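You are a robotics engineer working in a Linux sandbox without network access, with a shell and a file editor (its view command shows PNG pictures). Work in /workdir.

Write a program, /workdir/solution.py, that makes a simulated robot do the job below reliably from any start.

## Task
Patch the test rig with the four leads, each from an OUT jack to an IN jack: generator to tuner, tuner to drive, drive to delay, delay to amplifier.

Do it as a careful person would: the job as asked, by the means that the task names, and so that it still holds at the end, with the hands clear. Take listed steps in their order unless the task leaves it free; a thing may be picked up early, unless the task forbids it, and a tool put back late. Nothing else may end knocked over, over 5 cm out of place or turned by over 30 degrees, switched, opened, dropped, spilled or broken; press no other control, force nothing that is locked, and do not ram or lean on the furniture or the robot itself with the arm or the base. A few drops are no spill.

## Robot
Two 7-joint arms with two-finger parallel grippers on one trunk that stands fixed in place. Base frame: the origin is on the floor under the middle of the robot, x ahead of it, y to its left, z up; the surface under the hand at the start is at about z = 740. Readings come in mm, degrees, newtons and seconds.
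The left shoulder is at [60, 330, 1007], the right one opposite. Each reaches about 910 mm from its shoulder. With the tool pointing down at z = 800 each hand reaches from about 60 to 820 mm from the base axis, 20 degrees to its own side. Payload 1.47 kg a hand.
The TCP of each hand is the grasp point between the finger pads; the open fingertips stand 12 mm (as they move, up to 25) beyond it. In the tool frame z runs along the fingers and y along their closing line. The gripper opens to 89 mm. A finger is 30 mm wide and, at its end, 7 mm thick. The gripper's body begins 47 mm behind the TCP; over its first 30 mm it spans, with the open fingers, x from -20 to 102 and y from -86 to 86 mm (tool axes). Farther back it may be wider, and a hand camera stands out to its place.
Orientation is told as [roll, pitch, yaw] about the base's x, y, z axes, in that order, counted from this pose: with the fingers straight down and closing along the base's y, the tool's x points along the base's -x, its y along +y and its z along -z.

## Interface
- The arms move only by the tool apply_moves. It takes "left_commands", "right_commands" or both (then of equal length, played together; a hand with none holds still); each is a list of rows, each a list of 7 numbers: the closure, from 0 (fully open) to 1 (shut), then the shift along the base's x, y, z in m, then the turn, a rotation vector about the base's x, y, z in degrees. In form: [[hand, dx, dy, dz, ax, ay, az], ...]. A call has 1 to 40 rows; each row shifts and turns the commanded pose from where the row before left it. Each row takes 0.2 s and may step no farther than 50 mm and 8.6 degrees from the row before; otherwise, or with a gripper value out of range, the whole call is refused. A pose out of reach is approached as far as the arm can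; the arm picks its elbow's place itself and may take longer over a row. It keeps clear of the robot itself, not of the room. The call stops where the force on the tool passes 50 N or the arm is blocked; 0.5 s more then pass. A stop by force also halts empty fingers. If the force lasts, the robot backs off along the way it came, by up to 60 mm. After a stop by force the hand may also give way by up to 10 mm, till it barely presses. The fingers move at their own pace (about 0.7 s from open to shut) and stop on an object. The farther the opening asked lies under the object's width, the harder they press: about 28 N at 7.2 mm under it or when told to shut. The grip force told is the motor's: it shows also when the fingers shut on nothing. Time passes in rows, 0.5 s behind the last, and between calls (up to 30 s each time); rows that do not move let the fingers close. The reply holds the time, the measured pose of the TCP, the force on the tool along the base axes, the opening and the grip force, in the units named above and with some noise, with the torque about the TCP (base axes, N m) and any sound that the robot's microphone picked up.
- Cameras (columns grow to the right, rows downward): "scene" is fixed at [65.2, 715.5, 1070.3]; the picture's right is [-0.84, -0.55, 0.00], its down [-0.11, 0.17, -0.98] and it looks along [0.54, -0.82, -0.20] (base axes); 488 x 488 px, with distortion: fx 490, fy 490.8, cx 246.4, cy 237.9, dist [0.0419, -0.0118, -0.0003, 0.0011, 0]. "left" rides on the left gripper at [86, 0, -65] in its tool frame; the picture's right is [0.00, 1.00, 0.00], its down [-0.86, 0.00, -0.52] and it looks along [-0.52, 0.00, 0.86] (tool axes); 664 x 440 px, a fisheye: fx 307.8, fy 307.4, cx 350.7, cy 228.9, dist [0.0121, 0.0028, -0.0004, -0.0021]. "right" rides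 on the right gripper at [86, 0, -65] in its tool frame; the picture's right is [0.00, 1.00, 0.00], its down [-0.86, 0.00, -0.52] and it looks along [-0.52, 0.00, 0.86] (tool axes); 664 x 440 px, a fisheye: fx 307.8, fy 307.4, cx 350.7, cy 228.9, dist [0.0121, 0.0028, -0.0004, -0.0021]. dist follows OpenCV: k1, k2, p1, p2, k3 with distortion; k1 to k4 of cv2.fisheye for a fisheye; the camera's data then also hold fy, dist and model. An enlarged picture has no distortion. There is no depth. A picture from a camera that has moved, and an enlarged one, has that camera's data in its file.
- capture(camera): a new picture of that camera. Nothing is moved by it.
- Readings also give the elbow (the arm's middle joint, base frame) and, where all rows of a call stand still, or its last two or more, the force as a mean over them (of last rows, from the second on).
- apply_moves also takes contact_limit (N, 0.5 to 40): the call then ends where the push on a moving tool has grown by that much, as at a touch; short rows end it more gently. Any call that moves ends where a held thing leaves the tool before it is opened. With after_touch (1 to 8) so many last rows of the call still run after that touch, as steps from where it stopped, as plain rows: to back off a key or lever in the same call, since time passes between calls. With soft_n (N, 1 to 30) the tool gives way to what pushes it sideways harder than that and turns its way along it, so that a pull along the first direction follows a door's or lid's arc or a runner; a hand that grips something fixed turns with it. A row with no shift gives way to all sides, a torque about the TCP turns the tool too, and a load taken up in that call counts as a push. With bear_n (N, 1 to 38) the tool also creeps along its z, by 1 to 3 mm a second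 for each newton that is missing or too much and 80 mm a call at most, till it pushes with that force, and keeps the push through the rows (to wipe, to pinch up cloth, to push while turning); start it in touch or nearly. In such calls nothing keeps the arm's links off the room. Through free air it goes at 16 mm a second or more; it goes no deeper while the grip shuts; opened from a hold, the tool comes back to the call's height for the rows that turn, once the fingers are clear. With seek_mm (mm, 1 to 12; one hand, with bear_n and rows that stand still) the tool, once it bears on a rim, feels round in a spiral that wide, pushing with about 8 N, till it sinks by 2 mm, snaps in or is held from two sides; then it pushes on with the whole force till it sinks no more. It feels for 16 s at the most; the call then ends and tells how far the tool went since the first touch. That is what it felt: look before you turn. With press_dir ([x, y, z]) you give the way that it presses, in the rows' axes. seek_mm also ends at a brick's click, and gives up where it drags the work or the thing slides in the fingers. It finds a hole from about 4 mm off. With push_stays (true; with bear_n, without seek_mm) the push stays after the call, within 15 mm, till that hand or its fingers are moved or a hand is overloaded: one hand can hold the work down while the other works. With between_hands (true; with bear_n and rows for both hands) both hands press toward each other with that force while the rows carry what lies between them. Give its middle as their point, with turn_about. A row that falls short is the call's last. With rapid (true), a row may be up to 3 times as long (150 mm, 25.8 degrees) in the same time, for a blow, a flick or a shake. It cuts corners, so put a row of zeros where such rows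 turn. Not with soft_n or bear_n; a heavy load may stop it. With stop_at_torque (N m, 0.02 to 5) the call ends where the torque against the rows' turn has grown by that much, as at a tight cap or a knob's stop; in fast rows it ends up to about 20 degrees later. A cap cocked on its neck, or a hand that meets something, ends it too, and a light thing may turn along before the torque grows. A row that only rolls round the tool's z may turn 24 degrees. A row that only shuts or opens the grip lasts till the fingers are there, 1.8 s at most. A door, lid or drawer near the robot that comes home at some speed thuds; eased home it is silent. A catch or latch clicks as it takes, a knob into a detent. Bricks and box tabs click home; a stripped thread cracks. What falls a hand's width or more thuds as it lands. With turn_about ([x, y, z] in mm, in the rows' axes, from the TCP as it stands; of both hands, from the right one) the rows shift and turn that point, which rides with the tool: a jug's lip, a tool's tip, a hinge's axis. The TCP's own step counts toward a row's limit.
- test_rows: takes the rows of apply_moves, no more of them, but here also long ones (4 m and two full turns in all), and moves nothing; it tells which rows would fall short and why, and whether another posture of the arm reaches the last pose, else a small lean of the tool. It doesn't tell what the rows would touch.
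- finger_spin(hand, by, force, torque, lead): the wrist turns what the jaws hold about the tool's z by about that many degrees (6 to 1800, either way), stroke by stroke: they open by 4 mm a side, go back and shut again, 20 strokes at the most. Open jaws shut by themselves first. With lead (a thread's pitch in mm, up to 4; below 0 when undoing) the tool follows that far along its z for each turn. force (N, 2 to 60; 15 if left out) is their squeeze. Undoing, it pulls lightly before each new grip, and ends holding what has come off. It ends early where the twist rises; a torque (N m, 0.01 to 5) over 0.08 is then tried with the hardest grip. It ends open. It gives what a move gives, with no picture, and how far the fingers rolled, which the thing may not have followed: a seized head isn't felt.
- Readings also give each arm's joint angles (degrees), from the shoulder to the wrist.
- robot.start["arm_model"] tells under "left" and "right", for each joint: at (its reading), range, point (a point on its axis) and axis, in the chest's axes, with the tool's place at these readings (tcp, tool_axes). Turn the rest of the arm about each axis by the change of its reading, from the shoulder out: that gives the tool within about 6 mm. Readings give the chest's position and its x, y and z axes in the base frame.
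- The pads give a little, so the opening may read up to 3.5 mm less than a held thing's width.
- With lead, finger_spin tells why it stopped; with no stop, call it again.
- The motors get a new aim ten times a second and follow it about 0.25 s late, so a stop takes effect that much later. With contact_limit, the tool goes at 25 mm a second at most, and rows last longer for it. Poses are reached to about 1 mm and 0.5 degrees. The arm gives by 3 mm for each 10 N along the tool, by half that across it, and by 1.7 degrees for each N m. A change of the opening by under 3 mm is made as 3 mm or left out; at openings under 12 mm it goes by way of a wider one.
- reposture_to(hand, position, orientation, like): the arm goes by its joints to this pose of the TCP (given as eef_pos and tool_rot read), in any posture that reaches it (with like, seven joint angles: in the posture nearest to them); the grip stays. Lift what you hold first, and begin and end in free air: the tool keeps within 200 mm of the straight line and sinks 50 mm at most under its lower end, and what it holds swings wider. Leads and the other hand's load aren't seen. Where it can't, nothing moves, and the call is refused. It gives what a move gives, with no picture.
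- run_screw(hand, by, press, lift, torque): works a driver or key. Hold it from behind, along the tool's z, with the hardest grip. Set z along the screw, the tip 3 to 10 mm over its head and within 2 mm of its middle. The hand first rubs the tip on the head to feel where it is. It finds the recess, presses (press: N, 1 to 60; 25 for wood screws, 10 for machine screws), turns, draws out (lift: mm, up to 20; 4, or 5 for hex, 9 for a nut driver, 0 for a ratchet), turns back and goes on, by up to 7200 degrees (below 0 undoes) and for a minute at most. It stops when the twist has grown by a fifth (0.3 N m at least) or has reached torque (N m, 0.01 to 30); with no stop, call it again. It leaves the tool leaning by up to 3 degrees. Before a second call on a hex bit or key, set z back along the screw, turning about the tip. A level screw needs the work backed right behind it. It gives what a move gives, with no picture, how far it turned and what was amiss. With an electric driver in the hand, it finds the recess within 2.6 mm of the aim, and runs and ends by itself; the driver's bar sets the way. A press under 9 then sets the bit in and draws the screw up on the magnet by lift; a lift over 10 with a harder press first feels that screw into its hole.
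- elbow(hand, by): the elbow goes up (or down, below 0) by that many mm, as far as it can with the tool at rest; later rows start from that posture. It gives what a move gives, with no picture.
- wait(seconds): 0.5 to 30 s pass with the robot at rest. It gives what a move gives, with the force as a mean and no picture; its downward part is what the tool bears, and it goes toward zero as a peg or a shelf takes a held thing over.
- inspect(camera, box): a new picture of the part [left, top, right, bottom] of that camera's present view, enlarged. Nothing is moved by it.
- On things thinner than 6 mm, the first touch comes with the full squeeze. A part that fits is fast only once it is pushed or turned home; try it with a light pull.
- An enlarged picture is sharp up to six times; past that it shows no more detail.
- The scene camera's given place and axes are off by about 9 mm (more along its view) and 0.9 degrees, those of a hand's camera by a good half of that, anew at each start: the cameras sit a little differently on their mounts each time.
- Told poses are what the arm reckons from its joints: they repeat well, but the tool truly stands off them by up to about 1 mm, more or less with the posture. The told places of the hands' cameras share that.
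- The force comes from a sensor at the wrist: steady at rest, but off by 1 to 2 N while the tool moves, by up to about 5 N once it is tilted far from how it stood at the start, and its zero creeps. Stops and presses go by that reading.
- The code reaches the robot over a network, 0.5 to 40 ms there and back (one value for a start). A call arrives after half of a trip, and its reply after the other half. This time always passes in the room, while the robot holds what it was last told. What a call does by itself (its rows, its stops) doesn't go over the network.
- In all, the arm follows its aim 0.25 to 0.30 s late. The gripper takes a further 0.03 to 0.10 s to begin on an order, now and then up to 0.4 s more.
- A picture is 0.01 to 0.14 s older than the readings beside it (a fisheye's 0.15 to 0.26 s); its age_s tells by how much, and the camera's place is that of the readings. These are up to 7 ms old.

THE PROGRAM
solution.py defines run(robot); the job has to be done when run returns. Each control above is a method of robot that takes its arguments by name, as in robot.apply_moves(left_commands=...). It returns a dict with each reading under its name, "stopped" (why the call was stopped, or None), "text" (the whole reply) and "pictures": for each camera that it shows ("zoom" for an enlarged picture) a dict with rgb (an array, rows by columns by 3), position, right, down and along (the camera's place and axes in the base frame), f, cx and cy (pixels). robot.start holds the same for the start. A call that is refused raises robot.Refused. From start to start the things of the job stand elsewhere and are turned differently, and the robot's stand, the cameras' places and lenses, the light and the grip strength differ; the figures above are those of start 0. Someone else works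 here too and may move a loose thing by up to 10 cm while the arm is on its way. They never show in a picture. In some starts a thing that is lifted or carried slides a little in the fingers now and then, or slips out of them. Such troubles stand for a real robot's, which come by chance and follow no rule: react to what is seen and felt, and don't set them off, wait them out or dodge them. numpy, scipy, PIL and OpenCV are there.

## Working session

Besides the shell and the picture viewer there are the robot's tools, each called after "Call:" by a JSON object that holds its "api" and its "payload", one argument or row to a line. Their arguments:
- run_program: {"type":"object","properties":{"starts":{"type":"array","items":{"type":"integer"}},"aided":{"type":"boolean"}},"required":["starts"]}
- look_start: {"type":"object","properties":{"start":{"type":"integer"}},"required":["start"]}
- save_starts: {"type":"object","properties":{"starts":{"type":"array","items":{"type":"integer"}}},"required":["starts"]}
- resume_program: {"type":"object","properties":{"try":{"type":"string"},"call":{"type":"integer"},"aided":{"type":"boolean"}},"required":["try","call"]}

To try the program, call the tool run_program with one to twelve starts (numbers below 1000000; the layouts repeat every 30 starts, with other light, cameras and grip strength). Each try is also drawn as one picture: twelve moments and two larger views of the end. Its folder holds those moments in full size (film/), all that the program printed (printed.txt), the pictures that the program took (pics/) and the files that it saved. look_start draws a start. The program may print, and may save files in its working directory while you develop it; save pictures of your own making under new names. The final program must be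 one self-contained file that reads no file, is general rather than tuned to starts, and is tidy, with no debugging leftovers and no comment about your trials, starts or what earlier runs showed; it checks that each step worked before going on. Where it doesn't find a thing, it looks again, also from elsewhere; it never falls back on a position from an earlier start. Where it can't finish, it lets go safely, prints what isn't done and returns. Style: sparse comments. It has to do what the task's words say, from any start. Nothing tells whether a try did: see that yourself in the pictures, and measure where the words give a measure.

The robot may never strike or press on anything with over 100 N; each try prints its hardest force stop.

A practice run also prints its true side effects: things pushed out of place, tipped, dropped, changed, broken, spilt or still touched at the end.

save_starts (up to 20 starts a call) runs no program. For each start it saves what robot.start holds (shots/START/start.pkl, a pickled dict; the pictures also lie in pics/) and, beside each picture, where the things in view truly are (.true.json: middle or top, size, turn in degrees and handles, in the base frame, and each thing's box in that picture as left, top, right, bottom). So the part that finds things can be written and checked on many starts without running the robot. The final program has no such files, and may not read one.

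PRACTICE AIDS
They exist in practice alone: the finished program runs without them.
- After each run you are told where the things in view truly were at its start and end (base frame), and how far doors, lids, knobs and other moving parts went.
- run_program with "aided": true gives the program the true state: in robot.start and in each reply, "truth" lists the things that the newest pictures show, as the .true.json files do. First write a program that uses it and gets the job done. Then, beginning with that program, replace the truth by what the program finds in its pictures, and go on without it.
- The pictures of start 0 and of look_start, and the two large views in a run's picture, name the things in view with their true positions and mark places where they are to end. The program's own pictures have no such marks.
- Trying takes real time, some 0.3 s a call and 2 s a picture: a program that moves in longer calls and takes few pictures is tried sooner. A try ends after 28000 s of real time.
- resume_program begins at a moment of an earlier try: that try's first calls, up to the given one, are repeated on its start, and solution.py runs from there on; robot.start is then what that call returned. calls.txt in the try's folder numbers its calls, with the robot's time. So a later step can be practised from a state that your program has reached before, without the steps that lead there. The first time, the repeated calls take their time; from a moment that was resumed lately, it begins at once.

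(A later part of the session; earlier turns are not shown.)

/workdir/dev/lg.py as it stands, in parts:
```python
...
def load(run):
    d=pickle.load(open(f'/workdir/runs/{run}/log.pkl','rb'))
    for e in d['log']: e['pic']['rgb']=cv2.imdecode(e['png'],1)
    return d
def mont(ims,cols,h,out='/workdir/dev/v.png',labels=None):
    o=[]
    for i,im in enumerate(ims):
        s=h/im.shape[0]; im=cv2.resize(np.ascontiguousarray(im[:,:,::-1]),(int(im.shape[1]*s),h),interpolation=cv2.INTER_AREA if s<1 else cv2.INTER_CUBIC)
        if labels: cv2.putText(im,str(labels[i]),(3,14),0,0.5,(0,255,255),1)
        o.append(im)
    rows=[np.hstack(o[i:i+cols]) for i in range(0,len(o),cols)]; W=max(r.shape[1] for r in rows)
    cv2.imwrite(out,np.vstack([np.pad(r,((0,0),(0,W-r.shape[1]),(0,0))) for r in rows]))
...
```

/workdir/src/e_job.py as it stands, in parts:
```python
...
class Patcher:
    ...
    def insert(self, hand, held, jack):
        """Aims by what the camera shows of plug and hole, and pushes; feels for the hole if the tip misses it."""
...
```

```bash
cd /workdir && cat src/b_rig.py src/c_plugs.py src/d_held.py
```

```text
def edge_index(profiles, sigma):
    """Where each row rises most steeply, to a fraction of a sample, and how steeply."""
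    slope = ndimage.gaussian_filter1d(profiles, sigma, axis=1, order=1, mode="nearest")
    rows, best = np.arange(len(slope)), slope[:, 1:-1].argmax(1) + 1
    before, peak, after = slope[rows, best - 1], slope[rows, best], slope[rows, best + 1]
    return best + np.clip(0.5 * (before - after) / (before - 2 * peak + after - 1e-9), -1, 1), peak


def finger_corner(view, side):
    """The pixel of the outer corner of a fingertip that stands dark against the bench."""
    grey = cv2.GaussianBlur(view.rgb.max(2).astype(np.float32), (0, 0), 1.2)
    _, dark = cv2.threshold((40 * np.log(grey + 10)).astype(np.uint8), 0, 1, cv2.THRESH_BINARY_INV + cv2.THRESH_OTSU)
    mm = view.f[0] / 110
    count, labels, stats, _ = cv2.connectedComponentsWithStats(cv2.morphologyEx(dark, cv2.MORPH_OPEN, disc(0.7 * mm)))
    if count < 2:
        return None
    best = 1 + stats[1:, cv2.CC_STAT_AREA].argmax()
    finger, top = labels == best, stats[best, cv2.CC_STAT_TOP]
    if not 12 < top < len(grey) - 8 * mm:
        return None
    end = np.flatnonzero(finger[top + 8])
    rows = np.arange(int(top + 1.5 * mm), int(top + 7 * mm))
    outer = np.array([np.flatnonzero(finger[v])[0 if side < 0 else -1] if finger[v].any() else 0 for v in rows])
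    if not 3.5 * mm < len(end) < 10 * mm or outer.min() < 12 or outer.max() > grey.shape[1] - 12:
        return None
    columns = np.arange(int(end.mean() - 1.5 * mm), int(end.mean() + 1.5 * mm))
    v = top - 10 + np.median(edge_index(-grey[top - 10:top + 10, columns].T, 1.5)[0])
    across = outer[:, None] + side * (np.arange(20) - 10)
    edge = outer + side * (edge_index(grey[rows[:, None], across], 1.5)[0] - 10)
    line = least_squares(lambda x: x[0] + x[1] * (rows - v) - edge, [edge[0], 0.6 * side], loss="cauchy", f_scale=0.5)
    return np.array([line.x[0], v]) if 0.4 < side * line.x[1] < 0.9 else None


def ring_score(patch, mm):
    """High where a dark spot of a hole's size has a brighter ring all round; mm is pixels per mm."""
    image = np.log(patch + 15)
    dy, dx = np.mgrid[-int(6 * mm):int(6 * mm) + 1, -int(6 * mm):int(6 * mm) + 1] / mm
    band = (np.hypot(dx, dy) > 4.2) & (np.hypot(dx, dy) < 5.6)
    sectors = [band & (np.cos(np.arctan2(dy, dx) - k * np.pi / 4) > 0.92) for k in range(8)]
    ring = np.min([cv2.filter2D(image, -1, (s / s.sum()).astype(np.float32)) for s in sectors], 0)
    return cv2.GaussianBlur(ring - cv2.dilate(image, disc(1.9 * mm)), (0, 0), 0.5 * mm)


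def fit_hole(view, centre, normal, most=0.15):
    """Fits a circle to the hole's rim in the plane through centre; gives its middle, or None."""
    grey, across = view.rgb.astype(np.float32).mean(2), np.cross(UP, normal)
    angles = np.linspace(0, 2 * np.pi, 72, endpoint=False)
    spokes = np.cos(angles)[:, None] * across + np.sin(angles)[:, None] * UP
    radius = HOLE_RADIUS
    for _ in range(3):
        radii = np.arange(0.5 * radius, 1.45 * radius, 0.04)
        profiles = view.sample(grey, centre + spokes[:, None] * radii[:, None])
        rim = radii[0] + 0.04 * edge_index(np.log(profiles + 15), 3)[0]
        fit = least_squares(lambda x: x[0] * np.cos(angles) + x[1] * np.sin(angles) + x[2] - rim,
                            [0, 0, radius], loss="cauchy", f_scale=0.1)
        centre, radius = centre + fit.x[0] * across + fit.x[1] * UP, fit.x[2]
        if not 2.6 < radius < 4.5:
            return None
    return centre if np.median(np.abs(fit.fun)) < most else None


def find_holes(view, face_x):
    """The jacks in the picture, as points at a jack's height."""
    normal = np.array([1.0, 0.0, 0.0])
    ys, zs = np.meshgrid(view.position[1] + np.arange(-220, 220, 0.5), BENCH + JACK_HEIGHT + np.arange(-30, 30, 0.5))
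    grid = np.stack([np.full_like(ys, face_x), ys, zs], -1)
    score = ring_score(view.sample(view.rgb.astype(np.float32).mean(2), grid), 2)
    score *= ndimage.binary_erosion(view.shows(grid), iterations=13)
    peaks = grid[(score == ndimage.maximum_filter(score, 21)) & (score > 0.2)]
    holes = [fit_hole(view, peak, normal) for peak in peaks]
    return [view.hit(view.project(h), (BENCH + JACK_HEIGHT) * UP, UP) for h in holes if h is not None]


@dataclass
class Rig:
    """The line of the jacks, as one hand sees it."""
    x: float
    slope: float
    z: float

    @property
    def normal(self):
        return unit(np.array([1.0, -self.slope, 0.0]))

    @property
    def yaw(self):
        return -np.degrees(np.arctan(self.slope))

    def at(self, y):
        return np.array([self.x + self.slope * y, y, self.z])

    def distance(self, points):
        return (self.at(0.0) - points) @ self.normal


def group_by_y(sightings, gap=14.0):
    groups = []
    for sighting in sorted(sightings, key=lambda s: s[1][1]):
        if groups and sighting[1][1] - groups[-1][-1][1][1] < gap:
            groups[-1].append(sighting)
        else:
            groups.append([sighting])
    return groups


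def calibrate(hand, corners, sightings):
    """Solves for the camera's mount and the line of the jacks from fingertips and jacks seen."""
    groups = group_by_y(sightings)
    seen = [(k, view.picture, view.project(hole)) for k, group in enumerate(groups) for view, hole in group]

    def errors(x):
        mount, rig, ys = x[:6], Rig(x[6], x[7] / 100, x[8]), x[9:]
        out = [mount[:3] / 8, mount[3:] / 0.4, [x[7] / 0.15, (rig.z - BENCH - JACK_HEIGHT) / 3]]
        for picture, pixel, side in corners:
            view, corner = View(picture, mount), FINGER_CORNER * [1, side, 1]
            out.append((view.project(corner) - pixel) * view.mm_per_pixel(corner) / 0.1)
        for k, picture, pixel in seen:
            view, jack = View(picture, mount), rig.at(ys[k])
            out.append((view.project(jack) - pixel) * view.mm_per_pixel(jack) / 0.2)
        return np.concatenate(out)

    first = [*hand.mount, np.median([s[1][0] for s in sightings]), 0, BENCH + JACK_HEIGHT, *[g[0][1][1] for g in groups]]
    x = least_squares(errors, first, loss="soft_l1").x
    hand.mount, hand.rig = x[:6], Rig(x[6], x[7] / 100, x[8])


def see_fingers(hand):
    """Finds the fingertips in the hand's own camera, which fixes where that camera sits."""
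    hand.opening = FULL_OPENING
    for place, pitch in (([350, 200, 120], 5), ([300, 120, 140], 12), ([330, 280, 150], 8), ([480, 200, 260], -50)):
        hand.move([place[0], place[1] * hand.side, BENCH + place[2]], (0, pitch, 0))
        corners = []
        for side in (-1, 1):
            view = hand.zoom(hand.position + hand.axes @ (FINGER_CORNER * [1, side, 1]), 55)
            in_tool = hand.nominal_picture(np.zeros(3), np.eye(3))
            picture = dict(view.picture, **{key: in_tool[key] for key in ("position", "right", "down", "along")})
            corners.append((picture, finger_corner(view, side), side))
        if all(pixel is not None for _, pixel, _ in corners):
            fit = least_squares(lambda t: np.concatenate([
                View(picture, np.r_[t, 0, 0, 0]).project(FINGER_CORNER * [1, side, 1]) - pixel
                for picture, pixel, side in corners]), np.zeros(3))
            if np.abs(fit.fun).max() < 30 and np.linalg.norm(fit.x) < 30:
                hand.mount = np.r_[fit.x, 0, 0, 0]
                return corners
    raise Setback(f"the {hand.name} camera did not find its fingertips")


def sweep_rig(hand, shift):
    """Pictures of the rig's front from a few places; gives (view, jack) pairs."""
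    views = []
    for x, y, z in ((480, 130, 215), (560, 0, 140), (560, 120, 150), (560, 240, 140)):
        place = np.array([x + shift[0], (y + shift[1]) * hand.side, BENCH + z + shift[2]])
        hand.move(place, (0, -35, 0))
        views.append(hand.zoom(place + 100 * hand.axes @ CAMERA_AXES[:, 2] + hand.axes @ CAMERA_PLACE, 165))
    rough = [hole[0] for view in views for hole in find_holes(view, views[1].position[0] + 250)]
    if len(rough) < 3:
        return []
    face_x = np.median(rough)
    return [(view, hole) for view in views for hole in find_holes(view, face_x) if abs(hole[0] - face_x) < 25]


def read_face(view, jack, normal):
    """The paint round a jack and the width of the word above it."""
    rgb, across = view.rgb.astype(np.float32), np.cross(UP, normal)
    spots = np.array([[(y, z) for y in (-11, -9.5, 9.5, 11)] for z in (-4, -2, 0, 2, 4)], float)
    paint = np.median(view.sample(rgb, jack + spots[..., :1] * across + spots[..., 1:] * UP).reshape(-1, 3), 0)
    ys, zs = np.meshgrid(np.arange(-13, 13, 0.25), np.arange(11, 17, 0.25))
    ink = np.abs(view.sample(rgb, jack + ys[..., None] * across + zs[..., None] * UP) - paint).sum(2)
    columns = np.flatnonzero((ink > 0.55 * np.percentile(ink, 97)).mean(0) > 0.12)
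    return paint, 0.25 * np.ptp(columns) if len(columns) else 0.0


def name_jacks(found):
    """From (y, paint, word width) of each jack to {(device, "IN" or "OUT"): y}."""
    jacks = {}
    for y, paint, word in found:
        red, _, blue = paint / paint.sum()
        partner = [w for other, _, w in found if abs(abs(other - y) - JACK_PITCH) < 5]
        way = "OUT" if word > (partner[0] if partner else 18.0) else "IN"
        if not partner:
            device = "generator" if way == "OUT" else "amplifier"
        else:
            device = "tuner" if red > 0.5 else "drive" if blue > 0.45 else "delay"
        if (device, way) in jacks:
            return {}
        jacks[device, way] = y
    return jacks


def survey(hands):
    """Calibrates both cameras and gives the four links as pairs of jacks' y: (OUT, IN)."""
    corners, sightings = {}, {hand: [] for hand in hands}
    for shift in ((0, 0, 0), (10, 60, 25), (-40, 130, 10), (20, -30, 50)):
        for hand in hands:
            if hand not in corners:
                corners[hand] = see_fingers(hand)
            sightings[hand] += sweep_rig(hand, shift)
            hand.park()
        everything = []
        for hand in hands:
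            if len(sightings[hand]) >= 5:
                calibrate(hand, corners[hand], sightings[hand])
                for old, hole in sightings[hand]:
                    view = View(old.picture, hand.mount)
                    jack = view.hit(old.project(hole), hand.rig.at(0.0), hand.rig.normal)
                    if abs(jack[2] - hand.rig.z) < 2:
                        everything.append((view, jack, hand.rig.normal))
        found = []
        for group in group_by_y(everything):
            squarest = min(group, key=lambda s: abs(s[0].position[1] - s[1][1]) + 0.3 * (s[0].position[2] - s[1][2]))
            found.append((np.median([s[1][1] for s in group]), *read_face(*squarest)))
        jacks = name_jacks(found)
        wanted = [((a, "OUT"), (b, "IN")) for a, b in zip(CHAIN, CHAIN[1:])]
        if all(hand.rig for hand in hands) and all(end in jacks for link in wanted for end in link):
            return [[Jack(" ".join(end), jacks[end]) for end in link] for link in wanted]
    raise Setback("the jacks were not all found")


@dataclass(eq=False)
class Jack:
    """Colour is that of the plug in it; gap_limit the widest gap that may be read if that plug is home."""
    name: str
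    y: float
    colour: str = None
    home: bool = False
    gap_limit: float = -np.inf


@dataclass(eq=False)
class Plug:
    colour: str
    centre: np.ndarray
    direction: np.ndarray

    @property
    def yaw(self):
        return np.degrees(np.arctan2(self.direction[1], self.direction[0]))

    @property
    def across(self):
        return unit(np.cross(UP, self.direction))

    def at(self, along, across=0.0):
        return self.centre + np.multiply.outer(along, self.direction) + np.multiply.outer(across, self.across)

    def moved(self, x):
        """Shifted along, across and up by x[:3] and turned to the side and up by x[3:], about the grasp."""
        up = np.cross(self.direction, self.across)
        grasp = self.at(GRASP_AT + x[0], x[1]) + x[2] * up
        direction = unit(self.direction + np.tan(np.radians(x[3])) * self.across + np.tan(np.radians(x[4])) * up)
        return Plug(self.colour, grasp - GRASP_AT * direction, direction)

    def outline(self, eye):
        """The barrel's sides, front rim and rear rim as strokes, running clockwise as the eye sees them."""
        side = unit(np.cross(eye - self.centre, self.direction))
        top = np.cross(self.direction, side)
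        along, arc = np.linspace(-24, 1, 14), np.radians(np.linspace(-65, 65, 14))[:, None]
        rim = np.cos(arc) * top - np.sin(arc) * side
        return np.array([self.at(along) + PLUG_RADIUS * side, self.at(BARREL_FRONT) + PLUG_RADIUS * rim,
                         self.at(along[::-1]) - PLUG_RADIUS * side, self.at(BARREL_REAR) + CONE_RADIUS * rim[::-1]])


def tint(rgb, colour=None):
    """How strongly each pixel shows a lead's colour, or any colour, from 0 to 1."""
    hue, saturation, value = cv2.split(cv2.cvtColor(rgb.astype(np.float32), cv2.COLOR_RGB2HSV))
    middle, spread, full = COLOURS.get(colour, (0, 999, 0.65))
    strength = np.clip(2 * saturation / full * value / (value + 6) - 0.65, 0, 1)
    return strength * np.clip(2.5 - 2 * np.abs(wrap(hue - middle)) / spread, 0, 1)


def fit_plug(views, guess, spread, reach=4.0):
    """Fits the barrel's outline to its colour's edges. Spread is how far each of the five
    freedoms of Plug.moved may be off. Gives the plug and the share of each stroke that fits."""
    images = [tint(cv2.GaussianBlur(view.rgb, (0, 0), 1.0), guess.colour) for view in views]
    x = np.zeros(5)
    for search in (reach, reach / 2, 1.5, 1.0):
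        steps, edges = np.arange(-search, search + 0.01, 0.1), []
        for view, image in zip(views, images):
            mm = view.mm_per_pixel(guess.centre)
            pixels = view.project(guess.moved(x).outline(view.position))
            normals = unit(np.gradient(pixels, axis=1)[..., ::-1] * [1, -1]).reshape(-1, 2) / mm
            lines = pixels.reshape(-1, 1, 2) + normals[:, None] * steps[:, None]
            index, slope = edge_index(-cv2.remap(image, lines.astype(np.float32), None, cv2.INTER_LINEAR), 2)
            edges.append((view, lines[:, 0] + 0.1 * index[:, None] * normals, normals * mm * mm, slope > 0.025))

        def misses(x):
            return np.concatenate([
                np.where(clear, ((view.project(guess.moved(x).outline(view.position)).reshape(-1, 2) - found) * normals).sum(1), 9)
                for view, found, normals, clear in edges])

        scale = 0.15 * search
        x = least_squares(lambda x: np.r_[np.sign(misses(x)) * np.sqrt(np.log1p((misses(x) / scale) ** 2)), x / spread],
                          x, diff_step=1e-3, x_scale=spread, max_nfev=15).x
    return guess.moved(x), (np.abs(misses(x)) < 0.5).reshape(len(views), 4, -1).mean(2)


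class Bench:
    """One picture laid flat on the bench at the height of a lying plug, a millimetre to a cell."""

    def __init__(self, view, rig):
        self.view, self.rig = view, rig
        self.origin = np.array([230.0, view.position[1] - 400, BENCH + PLUG_RADIUS])
        cells = self.origin + np.dstack([*np.indices((480, 800)), np.zeros((480, 800))])
        self.seen = view.shows(cells) & (rig.distance(cells) > BOARD_DEPTH)
        self.rgb = view.sample(cv2.GaussianBlur(view.rgb, (0, 0), 0.3 / view.mm_per_pixel(cells[240, 400]) + 0.01), cells)
        self.tints = {colour: tint(self.rgb, colour) * self.seen for colour in COLOURS}

    def read(self, image, points):
        cells = np.moveaxis((np.asarray(points) - self.origin)[..., :2], -1, 0)
        return ndimage.map_coordinates(image, cells, order=1, output=np.float32)

    def plugs(self, colour):
        """The loose plugs of a colour with their scores, best first."""
        own = self.tints[colour]
        value = self.rgb.max(2).astype(np.float32)
        dark = np.clip(2.2 - 3 * value / (cv2.medianBlur(self.rgb.max(2), 41) + 1.0), 0, 1)
        cells = 2 * np.argwhere(cv2.blur(own, (11, 11))[::2, ::2] > 0.6)
        if not len(cells):
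            return []
        middles = self.origin + np.c_[cells, np.zeros(len(cells))]
        parts = [(own, 1.0, range(-23, 2, 4), (-5, -4, 4, 5)), (own, -0.4, range(-23, 2, 6), (-10, 10)),
                 (own, -0.3, (7, 12, 17), (-3, 0, 3)), (own, -0.2, (-35, -33), (-4, 0, 4)),
                 (own, 0.25, (-42, -45, -48), (0,)), (dark, 0.25, (-35, -33), (-1, 1)), (dark, -0.15, (5, 7), (-4, 0, 4))]
        yaws = np.arange(-180, 180, 5.0)
        scores = np.zeros((len(yaws), len(middles)))
        for row, yaw in zip(scores, yaws):
            model = Plug(colour, -GRASP_AT * heading(yaw), heading(yaw))
            for image, weight, along, across in parts:
                spots = model.at(*np.reshape(np.meshgrid(along, across), (2, -1)))
                row += weight * self.read(image, middles[:, None] + spots).mean(1)
        found = []
        while scores.max() > 0.65 and len(found) < 4:
            k, i = np.unravel_index(scores.argmax(), scores.shape)
            plug = Plug(colour, middles[i] - GRASP_AT * heading(yaws[k]), heading(yaws[k]))
            found.append((plug, scores[k, i]))
            offsets = middles - middles[i]
            scores[:, (np.abs(offsets @ plug.direction) < 26) & (np.abs(offsets @ plug.across) < 11)] = 0
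        return found

    def cable(self, plug):
        """Points on the cable behind a plug, 4 mm apart."""
        points, yaw, turns = [plug.at(PLUG_TAIL)], plug.yaw + 180, np.arange(-30, 31, 3)
        while len(points) < 40:
            ways = np.array([heading(yaw + turn) for turn in turns])
            support = self.read(self.tints[plug.colour], points[-1] + ways[:, None] * np.arange(4, 15)[:, None]).mean(1)
            if support.max() < 0.2 or np.linalg.norm(points[-1] - plug.at(GRASP_AT)) < min(4 * len(points), 40):
                break
            yaw += np.average(turns, weights=support ** 6)
            points.append(points[-1] + 4 * heading(yaw))
        return np.array(points)

    def clutter(self, plug, others):
        """Points of all that lies or hangs near the plug, its own cable aside. Those of plugs are the higher ones."""
        cells = 2 * np.argwhere((tint(self.rgb) * self.seen)[::2, ::2] > 0.5)
        points = self.origin + np.c_[cells, np.zeros(len(cells))]
        foreign = sum(self.tints[c] for c in COLOURS if c != plug.colour)[tuple(cells.T)] > 0.5
        own = ((cdist(points, plug.at(np.arange(-34, PLUG_TIP, 2.0))).min(1) < 11)
               | (cdist(points, self.cable(plug)).min(1) < 6.5))
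        along = np.arange(PLUG_TAIL, PLUG_TIP, 2.0)
        girth = np.where((along > BARREL_REAR) & (along < PLUG_SHOULDER), PLUG_RADIUS + 3, 3)
        bodies = [other.at(along, side * girth) + PLUG_RADIUS * UP for other in others for side in (-1, 1)
                  if other.colour != plug.colour or np.linalg.norm(other.centre - plug.centre) > 12]
        points = np.concatenate([points[foreign | ~own], *bodies])
        return points[np.linalg.norm(points - plug.centre, axis=1) < 230]


def room(clutter, point, yaw, half_length=FINGER_HALF_WIDTH + 2):
    """How far to either side of a stretch on the bench nothing lies."""
    offsets = clutter - point
    beside = np.abs(offsets @ heading(yaw)) < half_length
    return np.abs(offsets[beside] @ heading(yaw + 90)).min(initial=40.0)


def held_outline():
    """Strokes of a plug's edges as seen from behind and above: along, across and up in mm."""
    def arc(along, radius, span=60):
        angles = np.radians(np.linspace(-span, span, 10))
        return np.c_[np.full(10, along), radius * np.sin(angles), radius * np.cos(angles)]

    def sides(first, last):
        return [np.linspace([first[0], side * first[1], 0], [last[0], side * last[1], 0], 10) for side in (-1, 1)]

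    return np.array([arc(PLUG_TAIL, CABLE_RADIUS), arc(BARREL_REAR, CONE_RADIUS), arc(BARREL_FRONT, PLUG_RADIUS),
                     arc(PLUG_SHOULDER, PLUG_RADIUS), arc(PLUG_TIP - 1, 2.6, 50),
                     *sides((-37, 3.0), (-31, 3.7)), *sides((-29, 5.2), (-26, 6.6)),
                     *sides((22, PIN_RADIUS), (35, PIN_RADIUS))])


def match_outline(view, guess, spread):
    """Searches for the pose near the guess whose outline lies best on edges; gives it with its score."""
    mm = view.mm_per_pixel(guess.centre)
    frame = np.array([guess.direction, guess.across, np.cross(guess.direction, guess.across)])
    model = held_outline() - [GRASP_AT, 0, 0]

    def drawn(poses):
        turns = Rotation.from_euler("yz", poses[:, [4, 3]] * [-1, 1], degrees=True).as_matrix()
        return view.project(guess.at(GRASP_AT) + (model.reshape(-1, 3) @ turns.transpose(0, 2, 1) + poses[:, None, :3]) @ frame)

    pixels = drawn(np.zeros((1, 5)))
    normals = unit(np.gradient(pixels.reshape(len(model), -1, 2), axis=1).reshape(-1, 2)[:, ::-1] * [-1, 1])
    bins = np.round(np.arctan2(normals[:, 1], normals[:, 0]) * 8 / np.pi).astype(int) % 8
    shifts = mm * ((drawn(np.eye(5)) - pixels) * normals).sum(2)
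    image = cv2.GaussianBlur(np.log(view.rgb.astype(np.float32) + 20), (0, 0), 0.15 / mm)
    dv, du = np.gradient(image, mm, axis=(0, 1))
    slopes = [np.linalg.norm(du * np.cos(a) + dv * np.sin(a), axis=2) for a in np.arange(8) * np.pi / 8]
    edges = [(slope / (slope + 0.6)).astype(np.float32) for slope in slopes]
    random = np.random.default_rng(0)
    poses = random.normal(size=(int(1500 * spread[4]) + 2000, 5)) * spread
    for blur, keep in ((0.45, 400), (0.35, 150), (0.25, 60), (0.15, 30), (0.1, 20), (0.07, 10)):
        maps = np.array([cv2.GaussianBlur(edge, (0, 0), blur / mm) for edge in edges])
        u, v = np.moveaxis(np.clip(drawn(poses).round().astype(int), 0, np.array(image.shape[1::-1]) - 1), -1, 0)
        scores = maps[bins, v, u].mean(1) - 0.004 * ((poses / spread) ** 2).sum(1)
        best = poses[np.argsort(-scores)[:keep]]
        steps = np.linalg.inv(5 * shifts @ shifts.T / len(bins) / blur ** 2 + np.diag(9 / spread ** 2))
        poses = np.r_[best, np.repeat(best, 3000 // keep, 0) + random.multivariate_normal(np.zeros(5), steps, 3000 // keep * keep)]
    return guess.moved(best.mean(0)), scores.max()


def see_held(hand, held, view):
    """How the plug really sits in the fingers, in the tool frame."""
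    place, axes = hand.position, hand.axes
    guess = Plug(held.colour, place + axes @ held.centre, axes @ held.direction)
    (firm, firm_score), (slid, slid_score) = (match_outline(view, guess, spread) for spread in (HELD, SLIPPED))
    if max(firm_score, slid_score) < 0.36:
        raise Setback(f"the {held.colour} plug does not sit right in the fingers")
    plug = slid if slid_score > firm_score + 0.06 else firm
    return Plug(held.colour, axes.T @ (plug.centre - place), axes.T @ plug.direction)
```

```bash
cd /workdir && cat dev/hooks.py dev/tr.sh dev/sum.sh dev/lg.py build.sh; ls runs | tail -30
```

```text
# ---- dev hooks ----
import pickle, sys, time, traceback
_F=open('trace.txt','w') if __name__!='solution' or True else None
def print(*a):
    import builtins; builtins.print(*a,file=_F,flush=True)
    if str(a[0]).startswith(('Not done','real','All','Giving','Not clear')): builtins.print(*a)
LOG=[]; TRUTH=[None]; SPY=[None]; HANDS=[]
np.set_printoptions(precision=1,suppress=True,linewidth=200)
def _caller():
    f=sys._getframe(2)
    while f and f.f_code.co_name in('look','zoom','g','w','play','follow','move','feel','travel','rise','nudge','_n2','<listcomp>'): f=f.f_back
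    return f.f_code.co_name
class Spy:
    def __init__(s,r): s.r=r; s.start=r.start; s.Refused=r.Refused; s.n=0; s.last=r.start
    def __getattr__(s,k):
        f=getattr(s.r,k)
        def g(**a):
            if s.n==850: s.n+=1; raise SystemError('dev call limit')
            o=f(**a); s.n+=1
            if k in('capture','inspect'):
                TRUTH[0]=o.get('truth'); pic=dict(list(o['pictures'].values())[0])
                png=cv2.imencode('.png',pic.pop('rgb'),[cv2.IMWRITE_PNG_COMPRESSION,1])[1]
                LOG.append(dict(n=s.n,tag=_caller(),hand=a['camera'],pic=pic,png=png,truth=o.get('truth'),read={k:v for k,v in s.last.items() if k not in('pictures','truth','arm_model')}))
            elif k!='test_rows':
                s.last=o; h=a.get('hand') or ('left' if 'left_commands' in a else 'right')
                if k=='reposture_to': print(f'  [{s.n}] reposture',h,np.array(o[h+'_joint angles']).round())
                ex=[l[:90].replace('the ','') for l in o['text'].split('\n') if not l.startswith(('left_','right_','time','chest','left joints','right joints','stops so far'))]
                if ex: print(f'  [{s.n}]',_caller(),h[0],np.array(o[h+'_eef_pos']),np.array(o[h+'_tool_rot']),'F',np.array(o[h+'_force']),'w',o[h+'_grip_width'],ex)
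            return o
        return g
def _fmt(a):
    if isinstance(a,Plug): return f'{a.colour}{a.centre}y{a.yaw:.0f}' if a.centre[2]>100 else f'held{a.centre}{np.degrees(a.direction)}'
    if isinstance(a,Hand): return a.name[0]
    if isinstance(a,Jack): return f'{a.name}@{a.y:.0f}'
    if isinstance(a,Grasp): return f'G{a.point}y{a.yaw:.0f}o{a.opening:.0f}'
    if isinstance(a,(tuple,list)): return '('+' '.join(_fmt(x) for x in a)+')'
    if isinstance(a,dict): return ' '.join(f'{k.colour[0]}{k.centre[:2].round().astype(int)}y{k.yaw:.0f}r{room(v,k.at(GRASP_AT),k.yaw):.0f}' for k,v in sorted(a.items(),key=lambda kv:kv[0].centre[1]))
    if isinstance(a,(float,np.floating)): return f'{a:.1f}'
    if isinstance(a,(bool,np.bool_,int,str)) or a is None: return str(a)
    return '.'
def _trace(owner,name,args=True):
    f=getattr(owner,name) if owner else globals()[name]
    def w(*a,**k):
        r=f(*a,**k); print(f'[{SPY[0].n}]',name,*([_fmt(x) for x in a[1:]] if args else []),'->',_fmt(r)); return r
    setattr(owner,name,w) if owner else globals().__setitem__(name,w)
for _n in('overview','choose','study','gap','press_home'): _trace(Patcher,_n,_n in('gap','press_home'))
_carry=Patcher.carry
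def _c(s,hand,plug,clutter,a,b):
    print(f'[{SPY[0].n}] carry',hand.name[0],_fmt(plug),'along %.0f'%((a.point-plug.centre)@plug.direction),_fmt(a),'lift',a.lift,'to',_fmt(b)); return _carry(s,hand,plug,clutter,a,b)
Patcher.carry=_c
PROF=[]; STEPS=[]
_nudge=Hand.nudge
def _n2(s,*a):
    f=sys._getframe(1).f_locals
    if 'depth' in f: PROF.append((f['depth'],f['thrust'],np.linalg.norm(f['side']),s.snapped,a[0])); STEPS.append((s.name,SPY[0].n,len(PROF),f['depth'],s.position,f['commanded']-a[0] if 'shift' in f and a[0] is f['shift'] else f['commanded'],f['force'],f['torque'],f['twist'],s.angles,s.snapped))
    return _nudge(s,*a)
Hand.nudge=_n2
_push=Patcher.push
def _p(s,hand,*a):
    PROF.clear(); r=_push(s,hand,*a); print(f'[{SPY[0].n}] push',hand.name[0],'depth %.1f'%r,'snap' if hand.snapped else 'NOSNAP',hand.angles,'n',len(PROF),'peak %.0f side %.0f'%(max([p[1] for p in PROF]+[0]),max([p[2] for p in PROF]+[0])),'snapat',['%.1f'%p[0] for p in PROF if p[3]][:1],'back',PROF[-1][4] if PROF else '','F',(hand.load-a[1])[0],'\n   PROF',' '.join('%.0f:%.0f/%.0f'%p[:3] for p in PROF)); return r
Patcher.push=_p
_mo=match_outline
SC=[]
def match_outline(*a):
    r=_mo(*a); SC.append(round(float(r[1]),2)); return r

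_sh=see_held
def see_held(hand,held,view):
    LOG[-1]['held']=(held.colour,held.centre,held.direction)
    T=[t for t in TRUTH[0] or [] if t['name']==held.colour+' plug']; tip=lambda p:p.centre+38*p.direction
    if T:
        t=min(T,key=lambda t:np.linalg.norm(np.array(t['centre'])-hand.position-hand.axes@held.centre))
        d=heading(t['yaw']+90,t['tilt']-90); tt=np.array(t['centre'])+38*d
        print('   true-nominal tip',tt-hand.position-hand.axes@tip(held),'yaw',t['yaw']+90,'tilt',t['tilt'],'w',hand.width)
    SC.clear(); r=_sh(hand,held,view)
    print('   seen-nominal tip',hand.axes@(tip(r)-tip(held)),'dir',np.degrees(hand.axes@r.direction)[1:],SC)
    return r
_hi=Hand.__init__
def _init(s,*a): _hi(s,*a); HANDS.append(s)
Hand.__init__=_init
_run=run
def run(robot):
    SPY[0]=Spy(robot); t0=time.time()
    try: _run(SPY[0])
    except Exception as e: print('Giving up CRASH',repr(e)[:150]); print(traceback.format_exc())
    finally:
        print('real',round(time.time()-t0),'calls',SPY[0].n)
        pickle.dump(STEPS,open('steps.pkl','wb'))
        pickle.dump(dict(log=LOG,mount={h.name:h.mount for h in HANDS},rig={h.name:(h.rig.x,h.rig.slope,h.rig.z) for h in HANDS if h.rig}),open('log.pkl','wb'))
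#!/bin/sh
# condensed trace: tr.sh RUN [width]
grep -v "grip [lr] .*force on tool changed\|PROF\|study ->\|push [lr] \[.*heard: snap'\]" runs/$1/trace.txt | sed "s/stopped in row//; s/ (\(left\|right\) hand)//; s/it sank and bears again.*/sank/; s/\(left\|right\) tool went since first touch/went/; s/  */ /g; s/ 746.9//g; s/force on tool changed by as much as was asked.*/TOUCH/" | cut -c1-${2:-190}
#!/bin/sh
# notable events of the runs with this prefix
for d in /workdir/runs/$1_*; do r=$(basename $d); echo "== $r"; sh /workdir/dev/tr.sh $r ${2:-160} | grep -v "nominal\|overview ->\|choose ->\|gap [lr] .* -> -\?[012]\.\|depth .* snap \|^real\|^All\|reposture\|let_go.*TOUCH" | uniq | head -${3:-14}; done
import pickle, cv2, numpy as np, sys
def load(run):
    d=pickle.load(open(f'/workdir/runs/{run}/log.pkl','rb'))
    for e in d['log']: e['pic']['rgb']=cv2.imdecode(e['png'],1)
    return d
def mont(ims,cols,h,out='/workdir/dev/v.png',labels=None):
    o=[]
    for i,im in enumerate(ims):
        s=h/im.shape[0]; im=cv2.resize(np.ascontiguousarray(im[:,:,::-1]),(int(im.shape[1]*s),h),interpolation=cv2.INTER_AREA if s<1 else cv2.INTER_CUBIC)
        if labels: cv2.putText(im,str(labels[i]),(3,14),0,0.5,(0,255,255),1)
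        o.append(im)
    rows=[np.hstack(o[i:i+cols]) for i in range(0,len(o),cols)]; W=max(r.shape[1] for r in rows)
    cv2.imwrite(out,np.vstack([np.pad(r,((0,0),(0,W-r.shape[1]),(0,0))) for r in rows]))
if __name__=='__main__':
    # lg.py run tags cols h [slice]
    d=load(sys.argv[1]); E=[e for e in d['log'] if e['tag'] in sys.argv[2].split(',')]
    if len(sys.argv)>5: E=eval('E['+sys.argv[5]+']')
    mont([e['pic']['rgb'] for e in E],int(sys.argv[3]),int(sys.argv[4]),labels=[f"{e['n']} {e['tag']}" for e in E])
#!/bin/sh
# build.sh [final]
cd /workdir; if [ "$1" = final ]; then cat src/[a-e]_*.py > solution.py; else cat src/[a-e]_*.py dev/hooks.py > solution.py; fi; python3 -m pyflakes solution.py 2>/dev/null; python3 -c "import solution"
010_start24
010_start3
010_start5
010_start7
011_start0
011_start12
011_start5
012_start0
013_start0
014_start12
014_start15
014_start3
014_start5
015_start15
016_start31
016_start33
016_start34
017_start32
017_start36
017_start37
017_start38
017_start39
017_start40
018_start32
020_start32
020_start41
020_start43
020_start44
020_start46
020_start47
```

```bash
cd /workdir && sh dev/tr.sh 020_start44 220 | grep -v nominal | sed -n 1,140p
```

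```text
 [2] reposture right [ -89. 48. 113. 106. -43. 95. -151.]
 [4] reposture left [ -89. 48. 113. 106. -43. 95. -151.]
[33] overview -> p[ 594 -250]y-5r40 p[ 602 -180]y-5r40 g[ 578 -127]y-10r40 g[588 -56]y-5r40 y[612 0]y-15r40 y[628 66]y-15r40 r[606 145]y10r40 r[596 215]y10r40
[33] choose -> (yellow[611.6 -0.2]y-15 tuner OUT@-17)
[72] push r depth 31.1 snap [ -1.3 -10.4 -0.4] n 23 peak 22 side 3 snapat ['30.5'] back [-11.2 3.3 -4. ] F [-0.8 0.7 -0.8] 
[78] gap r tuner OUT@-17 -> 1.0
[84] overview -> p[ 594 -251]y-10r40 p[ 602 -180]y-5r40 g[ 578 -127]y-10r40 g[588 -56]y-5r40 y[660 67]y-5r40 r[606 151]y35r40 r[588 213]y35r40
[84] choose -> (yellow[660. 67.1]y-5 drive IN@130)
[125] push l depth 32.7 snap [ 1. -12.4 0. ] n 25 peak 24 side 3 snapat ['29.9'] back [-11.8 -3.6 -5.2] F [-1. -0.2 0.1] 
[131] gap l drive IN@130 -> -0.2
[137] overview -> p[ 594 -249]y-5r40 p[ 602 -181]y-5r40 g[ 578 -126]y-10r40 g[588 -58]y-10r40 r[609 154]y40r17 r[590 213]y35r40
[137] choose -> (green[587.8 -58.3]y-10 drive OUT@90)
[180] push l depth 32.1 snap [ 1.1 -9.7 0. ] n 25 peak 25 side 3 snapat ['30.3'] back [-12.4 -4.2 -4.6] F [-0.9 0.1 0. ] 
[186] gap l drive OUT@90 -> -0.5
[192] overview -> p[ 594 -249]y-5r40 p[ 602 -181]y-5r25 g[ 578 -123]y-60r40 r[609 154]y40r17 r[588 213]y35r40
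[192] choose -> (green[ 578. -122.6]y-60 delay IN@-85)
[229] push r depth 29.8 snap [ 0.7 -11. -0.3] n 21 peak 18 side 3 snapat ['28.5'] back [-8.7 3. -3.9] F [-2.8 -1. 0.8] 
[235] gap r delay IN@-85 -> 0.8
[241] overview -> p[ 594 -250]y-5r40 p[ 602 -180]y-5r40 r[609 155]y40r17 r[588 214]y35r40
[241] choose -> (purple[ 602. -179.8]y-5 delay OUT@-125)
[278] push r depth 30.7 snap [ 0. -9.2 -0.5] n 20 peak 16 side 2 snapat ['29.7'] back [-6.7 1.6 -2.3] F [-1.1 2.2 -2.6] 
[284] gap r delay OUT@-125 -> 1.0
[290] overview -> p[ 594 -253]y-35r40 r[609 154]y40r17 r[588 213]y35r40
[290] choose -> (purple[ 593.8 -253.]y-35 amplifier IN@-206)
[326] push r depth 30.7 snap [ -2.1 -22.6 0.1] n 20 peak 18 side 2 snapat ['30.7'] back [-8.2 2.5 -3.6] F [-3.1 -1.1 0.4] 
[332] gap r amplifier IN@-206 -> 0.3
[338] overview -> r[609 154]y40r17 r[588 213]y35r40
[338] choose -> (red[587.8 213.4]y35 generator OUT@220)
Trying again: the left hand did not get to [632. 220. 808.]: out of reach
 [351] let_go l [609.3 219. 805.9] [ 0.3 -9.9 -0.2] F [ 0. 0.3 -0.1] w 14.0 [' 3: TOUCH
[361] overview -> r[625 149]y25r10 r[615 227]y25r40
[361] choose -> (red[614.9 227.]y25 generator OUT@220)
[397] push l depth 30.3 snap [ -0.8 -10. 0.2] n 21 peak 21 side 3 snapat ['29.6'] back [-8.9 -1.8 -4.3] F [-3.5 1.7 0.8] 
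[403] gap l generator OUT@220 -> 0.0
[409] overview -> r[642 115]y5r13
[409] choose -> (red[642. 114.6]y5 tuner IN@23)
[413] carry l red[641.4 112.7]y5 along -12 G[629.4 111.7]y5o20 lift 4.8 to G[612.8 27.7]y5o0
Trying again: something is under the fingers
[424] overview -> r[644 106]y-5r18
[424] choose -> (red[644. 105.5]y-5 tuner IN@23)
Trying again: something is under the fingers
[438] overview -> r[644 105]y-5r19
[438] choose -> (red[644. 105.3]y-5 tuner IN@23)
[442] carry l red[644.2 106.2]y-2 along -12 G[632.2 106.7]y-2o20 lift 0.0 to G[612.8 34.8]y-2o0
Trying again: something is under the fingers
[453] overview -> r[646 105]y-5r19
[453] choose -> (red[646. 105.3]y-5 tuner IN@23)
[457] carry l red[644.6 105.8]y-3 along -16 G[628.6 106.8]y-3o20 lift 0.0 to G[608.8 21.8]y-0o0
Trying again: something is under the fingers
[468] overview -> r[644 105]y-5r19
[468] choose -> (red[644. 105.1]y-5 tuner IN@23)
[472] carry l red[645.5 106.3]y-3 along -20 G[625.5 107.3]y-3o20 lift 0.0 to G[604.8 34.3]y-0o0
Trying again: something is under the fingers
[483] overview -> r[646 105]y-5r19
[483] choose -> (red[646. 105.1]y-5 tuner IN@23)
[487] carry l red[644. 106.1]y-3 along -4 G[640. 106.3]y-3o20 lift 4.8 to G[620.8 34.3]y-3o0
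Trying again: something is under the fingers
[498] overview -> r[644 105]y-5r17
[498] choose -> (red[644. 104.6]y-5 tuner IN@23)
[502] carry l red[644.1 106.2]y-3 along 0 G[644.1 106.2]y-3o20 lift 0.0 to G[624.8 22.2]y-3o0
Trying again: something is under the fingers
[513] overview -> r[646 105]y-5r19
[513] choose -> (red[646. 104.5]y-5 tuner IN@23)
[517] carry l red[643.9 106.1]y-3 along -32 G[612. 107.8]y-3o20 lift 0.0 to G[592.8 35.8]y-3o0
Trying again: something is under the fingers
[528] overview -> r[646 105]y-5r17
[528] choose -> (red[646. 105.2]y-5 tuner IN@23)
[532] carry l red[644.6 105.3]y-4 along -8 G[636.6 105.9]y-4o20 lift 0.0 to G[616.8 33.3]y0o0
Trying again: something is under the fingers
[543] overview -> r[646 104]y-5r17
[543] choose -> (red[646. 104.]y-5 tuner IN@23)
[547] carry l red[644.4 105.9]y-3 along -20 G[624.4 107.1]y-3o20 lift 0.0 to G[604.8 23.1]y-3o0
Trying again: something is under the fingers
[558] overview -> r[646 105]y-5r17
[558] choose -> (red[646. 104.7]y-5 tuner IN@23)
[562] carry l red[643.8 105.3]y-4 along -8 G[635.9 105.8]y-4o20 lift 4.8 to G[616.8 33.9]y-4o0
Trying again: something is under the fingers
[573] overview -> r[646 105]y-5r17
[573] choose -> (red[646. 105.1]y-5 tuner IN@23)
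[577] carry l red[644.3 105.2]y-4 along -16 G[628.4 106.3]y-4o20 lift 0.0 to G[596.8 22.3]y-4o0
Trying again: something is under the fingers
[588] overview -> r[646 105]y-5r17
[588] choose -> (red[646. 105.3]y-5 tuner IN@23)
[592] carry l red[645.4 106.]y-3 along -28 G[617.4 107.5]y-3o20 lift 4.8 to G[596.8 179.5]y-3o0
 [600] let_go l [598.1 178. 774.8] [ 0. -0.2 -3. ] F [-0.2 -1.4 1.8] w 13.7 [' 11: TOUCH
[610] overview -> r[607 113]y-40r36
[610] choose -> (red[607.2 113.1]y-40 tuner IN@23)
[614] carry l red[606.5 113.3]y-40 along 4 G[609.6 110.7]y-40o20 lift 0.0 to G[520.3 111.3]y-30o0
[632] overview -> r[519 107]y-65r25
[632] choose -> (red[519.1 107.4]y-65 tuner IN@23)
[637] carry l red[519.2 108.8]y-66 along -32 G[506.2 138.]y114o20 lift 0.0 to G[489.1 136.8]y150o0
[655] overview -> r[500 98]y-80r40
[655] choose -> (red[500.1 97.8]y-80 tuner IN@23)
[661] carry l red[501. 99.]y-77 along 8 G[502.8 91.2]y103o20 lift 0.0 to G[499.7 83.]y150o0
[679] overview -> r[493 86]y-75r40
[679] choose -> (red[493.1 85.6]y-75 tuner IN@23)
[684] carry l red[493.2 87.1]y-73 along -4 G[492.1 91.]y107o20 lift 0.0 to G[489.3 89.2]y150o0
[702] overview -> r[489 82]y-75r40
[702] choose -> (red[489.1 82.4]y-75 tuner IN@23)
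[707] carry l red[488.7 83.9]y-74 along -4 G[487.6 87.8]y106o20 lift 0.0 to G[512.9 85.]y165o0
[725] overview -> r[519 80]y-65r19
[725] choose -> (red[519.1 79.9]y-65 tuner IN@23)
[764] push l depth 31.6 snap [ 1.4 -11. 0.4] n 23 peak 23 side 4 snapat ['30.5'] back [-10.2 -3.8 -2.9] F [-2.2 -1.4 -0.4] 
[770] gap l tuner IN@23 -> -0.5
[773] gap r amplifier IN@-206 -> 0.5
[775] gap r delay OUT@-125 -> 0.2
[777] gap r delay IN@-85 -> 0.3
[779] gap r tuner OUT@-17 -> 0.8
[782] gap l tuner IN@23 -> -1.3
[784] gap l drive OUT@90 -> -0.5
[786] gap l drive IN@130 -> 0.1
[788] gap l generator OUT@220 -> -0.3
All four leads are patched.
real 1455 calls 789
```

```bash
cd /workdir && python3 dev/lg.py 020_start44 study,take_plug 4 330 "13:25"; grep -n "^  \[4[0-9][0-9]\]" runs/020_start44/trace.txt | cut -c1-200 | head -20
```

```text
83:  [417] grip l [630.1 112.2 811.1] [0.  0.3 4.5] F [-0.4  0.1  1.7] w 20.0 ['stopped in row 11 (left hand): force on tool changed by as much as was asked; ']
88:  [431] grip l [630.3 106.9 809.7] [-0.1 -9.8 -2.8] F [-0.1  0.7  1.5] w 19.6 ['stopped in row 10 (left hand): force on tool changed by as much as was asked; ']
94:  [446] grip l [633.2 107.1 812.2] [ 0.1 -0.1 -3.1] F [-0.6  0.   1.3] w 20.4 ['stopped in row 8 (left hand): force on tool changed by as much as was asked; c']
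100:  [461] grip l [629.9 107.4 810.2] [ 0.1 -0.3 -2.9] F [ 0.1 -0.3  1.7] w 20.0 ['stopped in row 9 (left hand): force on tool changed by as much as was asked; c']
106:  [476] grip l [626.6 107.1 807.2] [-0.2 -0.1 -2.8] F [0.1 0.  2.1] w 19.6 ['stopped in row 10 (left hand): force on tool changed by as much as was asked; ']
112:  [491] grip l [641.1 107.  814.9] [ 0.  -0.1 -2.7] F [ 0.2 -0.1  0.5] w 20.4 ['stopped in row 8 (left hand): force on tool changed by as much as was asked; c']
```

View /workdir/dev/v.png

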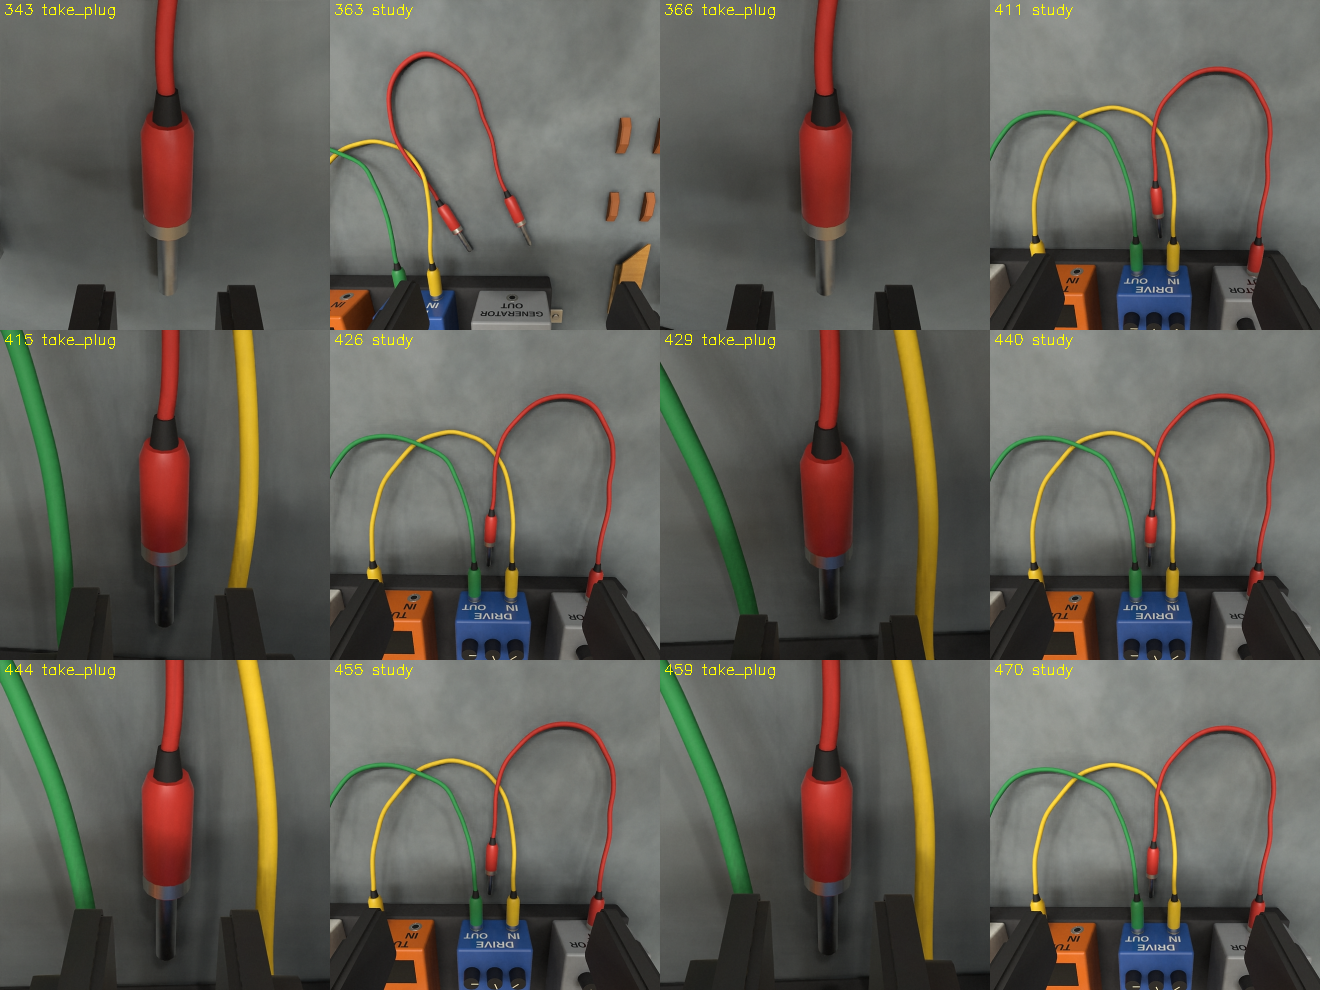

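```bash
cd /workdir && grep -n "^  \[4[0-9][0-9]\] grip" runs/020_start32/trace.txt | cut -c1-130; grep -n "^  \[\(39\|40\)[0-9]\] grip" runs/020_start46/trace.txt | cut -c1-130; sed -n 340,352p runs/020_start44/calls.txt | cut -c1-330; python3 - <<'E'
import sys; sys.path.insert(0,'dev')
from lg import *
ims=[];lab=[]
for r,lo,hi in (('020_start32',405,465),('020_start46',383,410)):
    d=load(r)
    for e in d['log']:
        if lo<=e['n']<=hi and e['tag'] in('study','take_plug'): ims.append(e['pic']['rgb']);lab.append(f"{r[-2:]} {e['n']}")
mont(ims,4,330,labels=lab)
E
```

```text
83:  [415] grip r [ 584.8 -206.6  774.1] [  0.2   0.  -57.5] F [ 1.2 -0.1  1.4] w 20.4 ['stopped in row 25 (right hand): force on 
89:  [431] grip r [ 589.  -202.7  773.9] [  0.    0.  -58.6] F [ 0.6 -0.2  0.9] w 20.0 ['stopped in row 25 (right hand): force on 
95:  [447] grip r [ 592.7 -204.   773.7] [  0.1   0.  -58. ] F [ 1.1 -0.4  1.2] w 19.6 ['stopped in row 25 (right hand): force on 
101:  [463] grip r [ 591.3 -194.3  765.3] [  0.    0.1 -56.8] F [ 0.2 -0.3  0.2] w 20.0 ['stopped in row 25 (right hand): force on
105:  [485] grip r [ 614.3 -173.7  767.3] [  0.   -9.9 -41.4] F [ 0.1 -0.4  0.2] w 19.6 ['stopped in row 25 (right hand): force on
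77:  [391] grip l [623.3 189.9 803.3] [-0.1  0.1 -9.3] F [-1.5 -0.4  0.5] w 19.7 ['stopped in row 13 (left hand): force on tool ch
340 566.4 s inspect
341 567.1 s test_rows
342 569.9 s apply_moves
343 569.9 s inspect
344 571.3 s apply_moves
345 577.0 s apply_moves
346 578.2 s apply_moves
347 579.8 s apply_moves
348 587.9 s apply_moves
349 589.1 s apply_moves
350 590.6 s apply_moves
351 591.7 s apply_moves
352 593.3 s apply_moves
```

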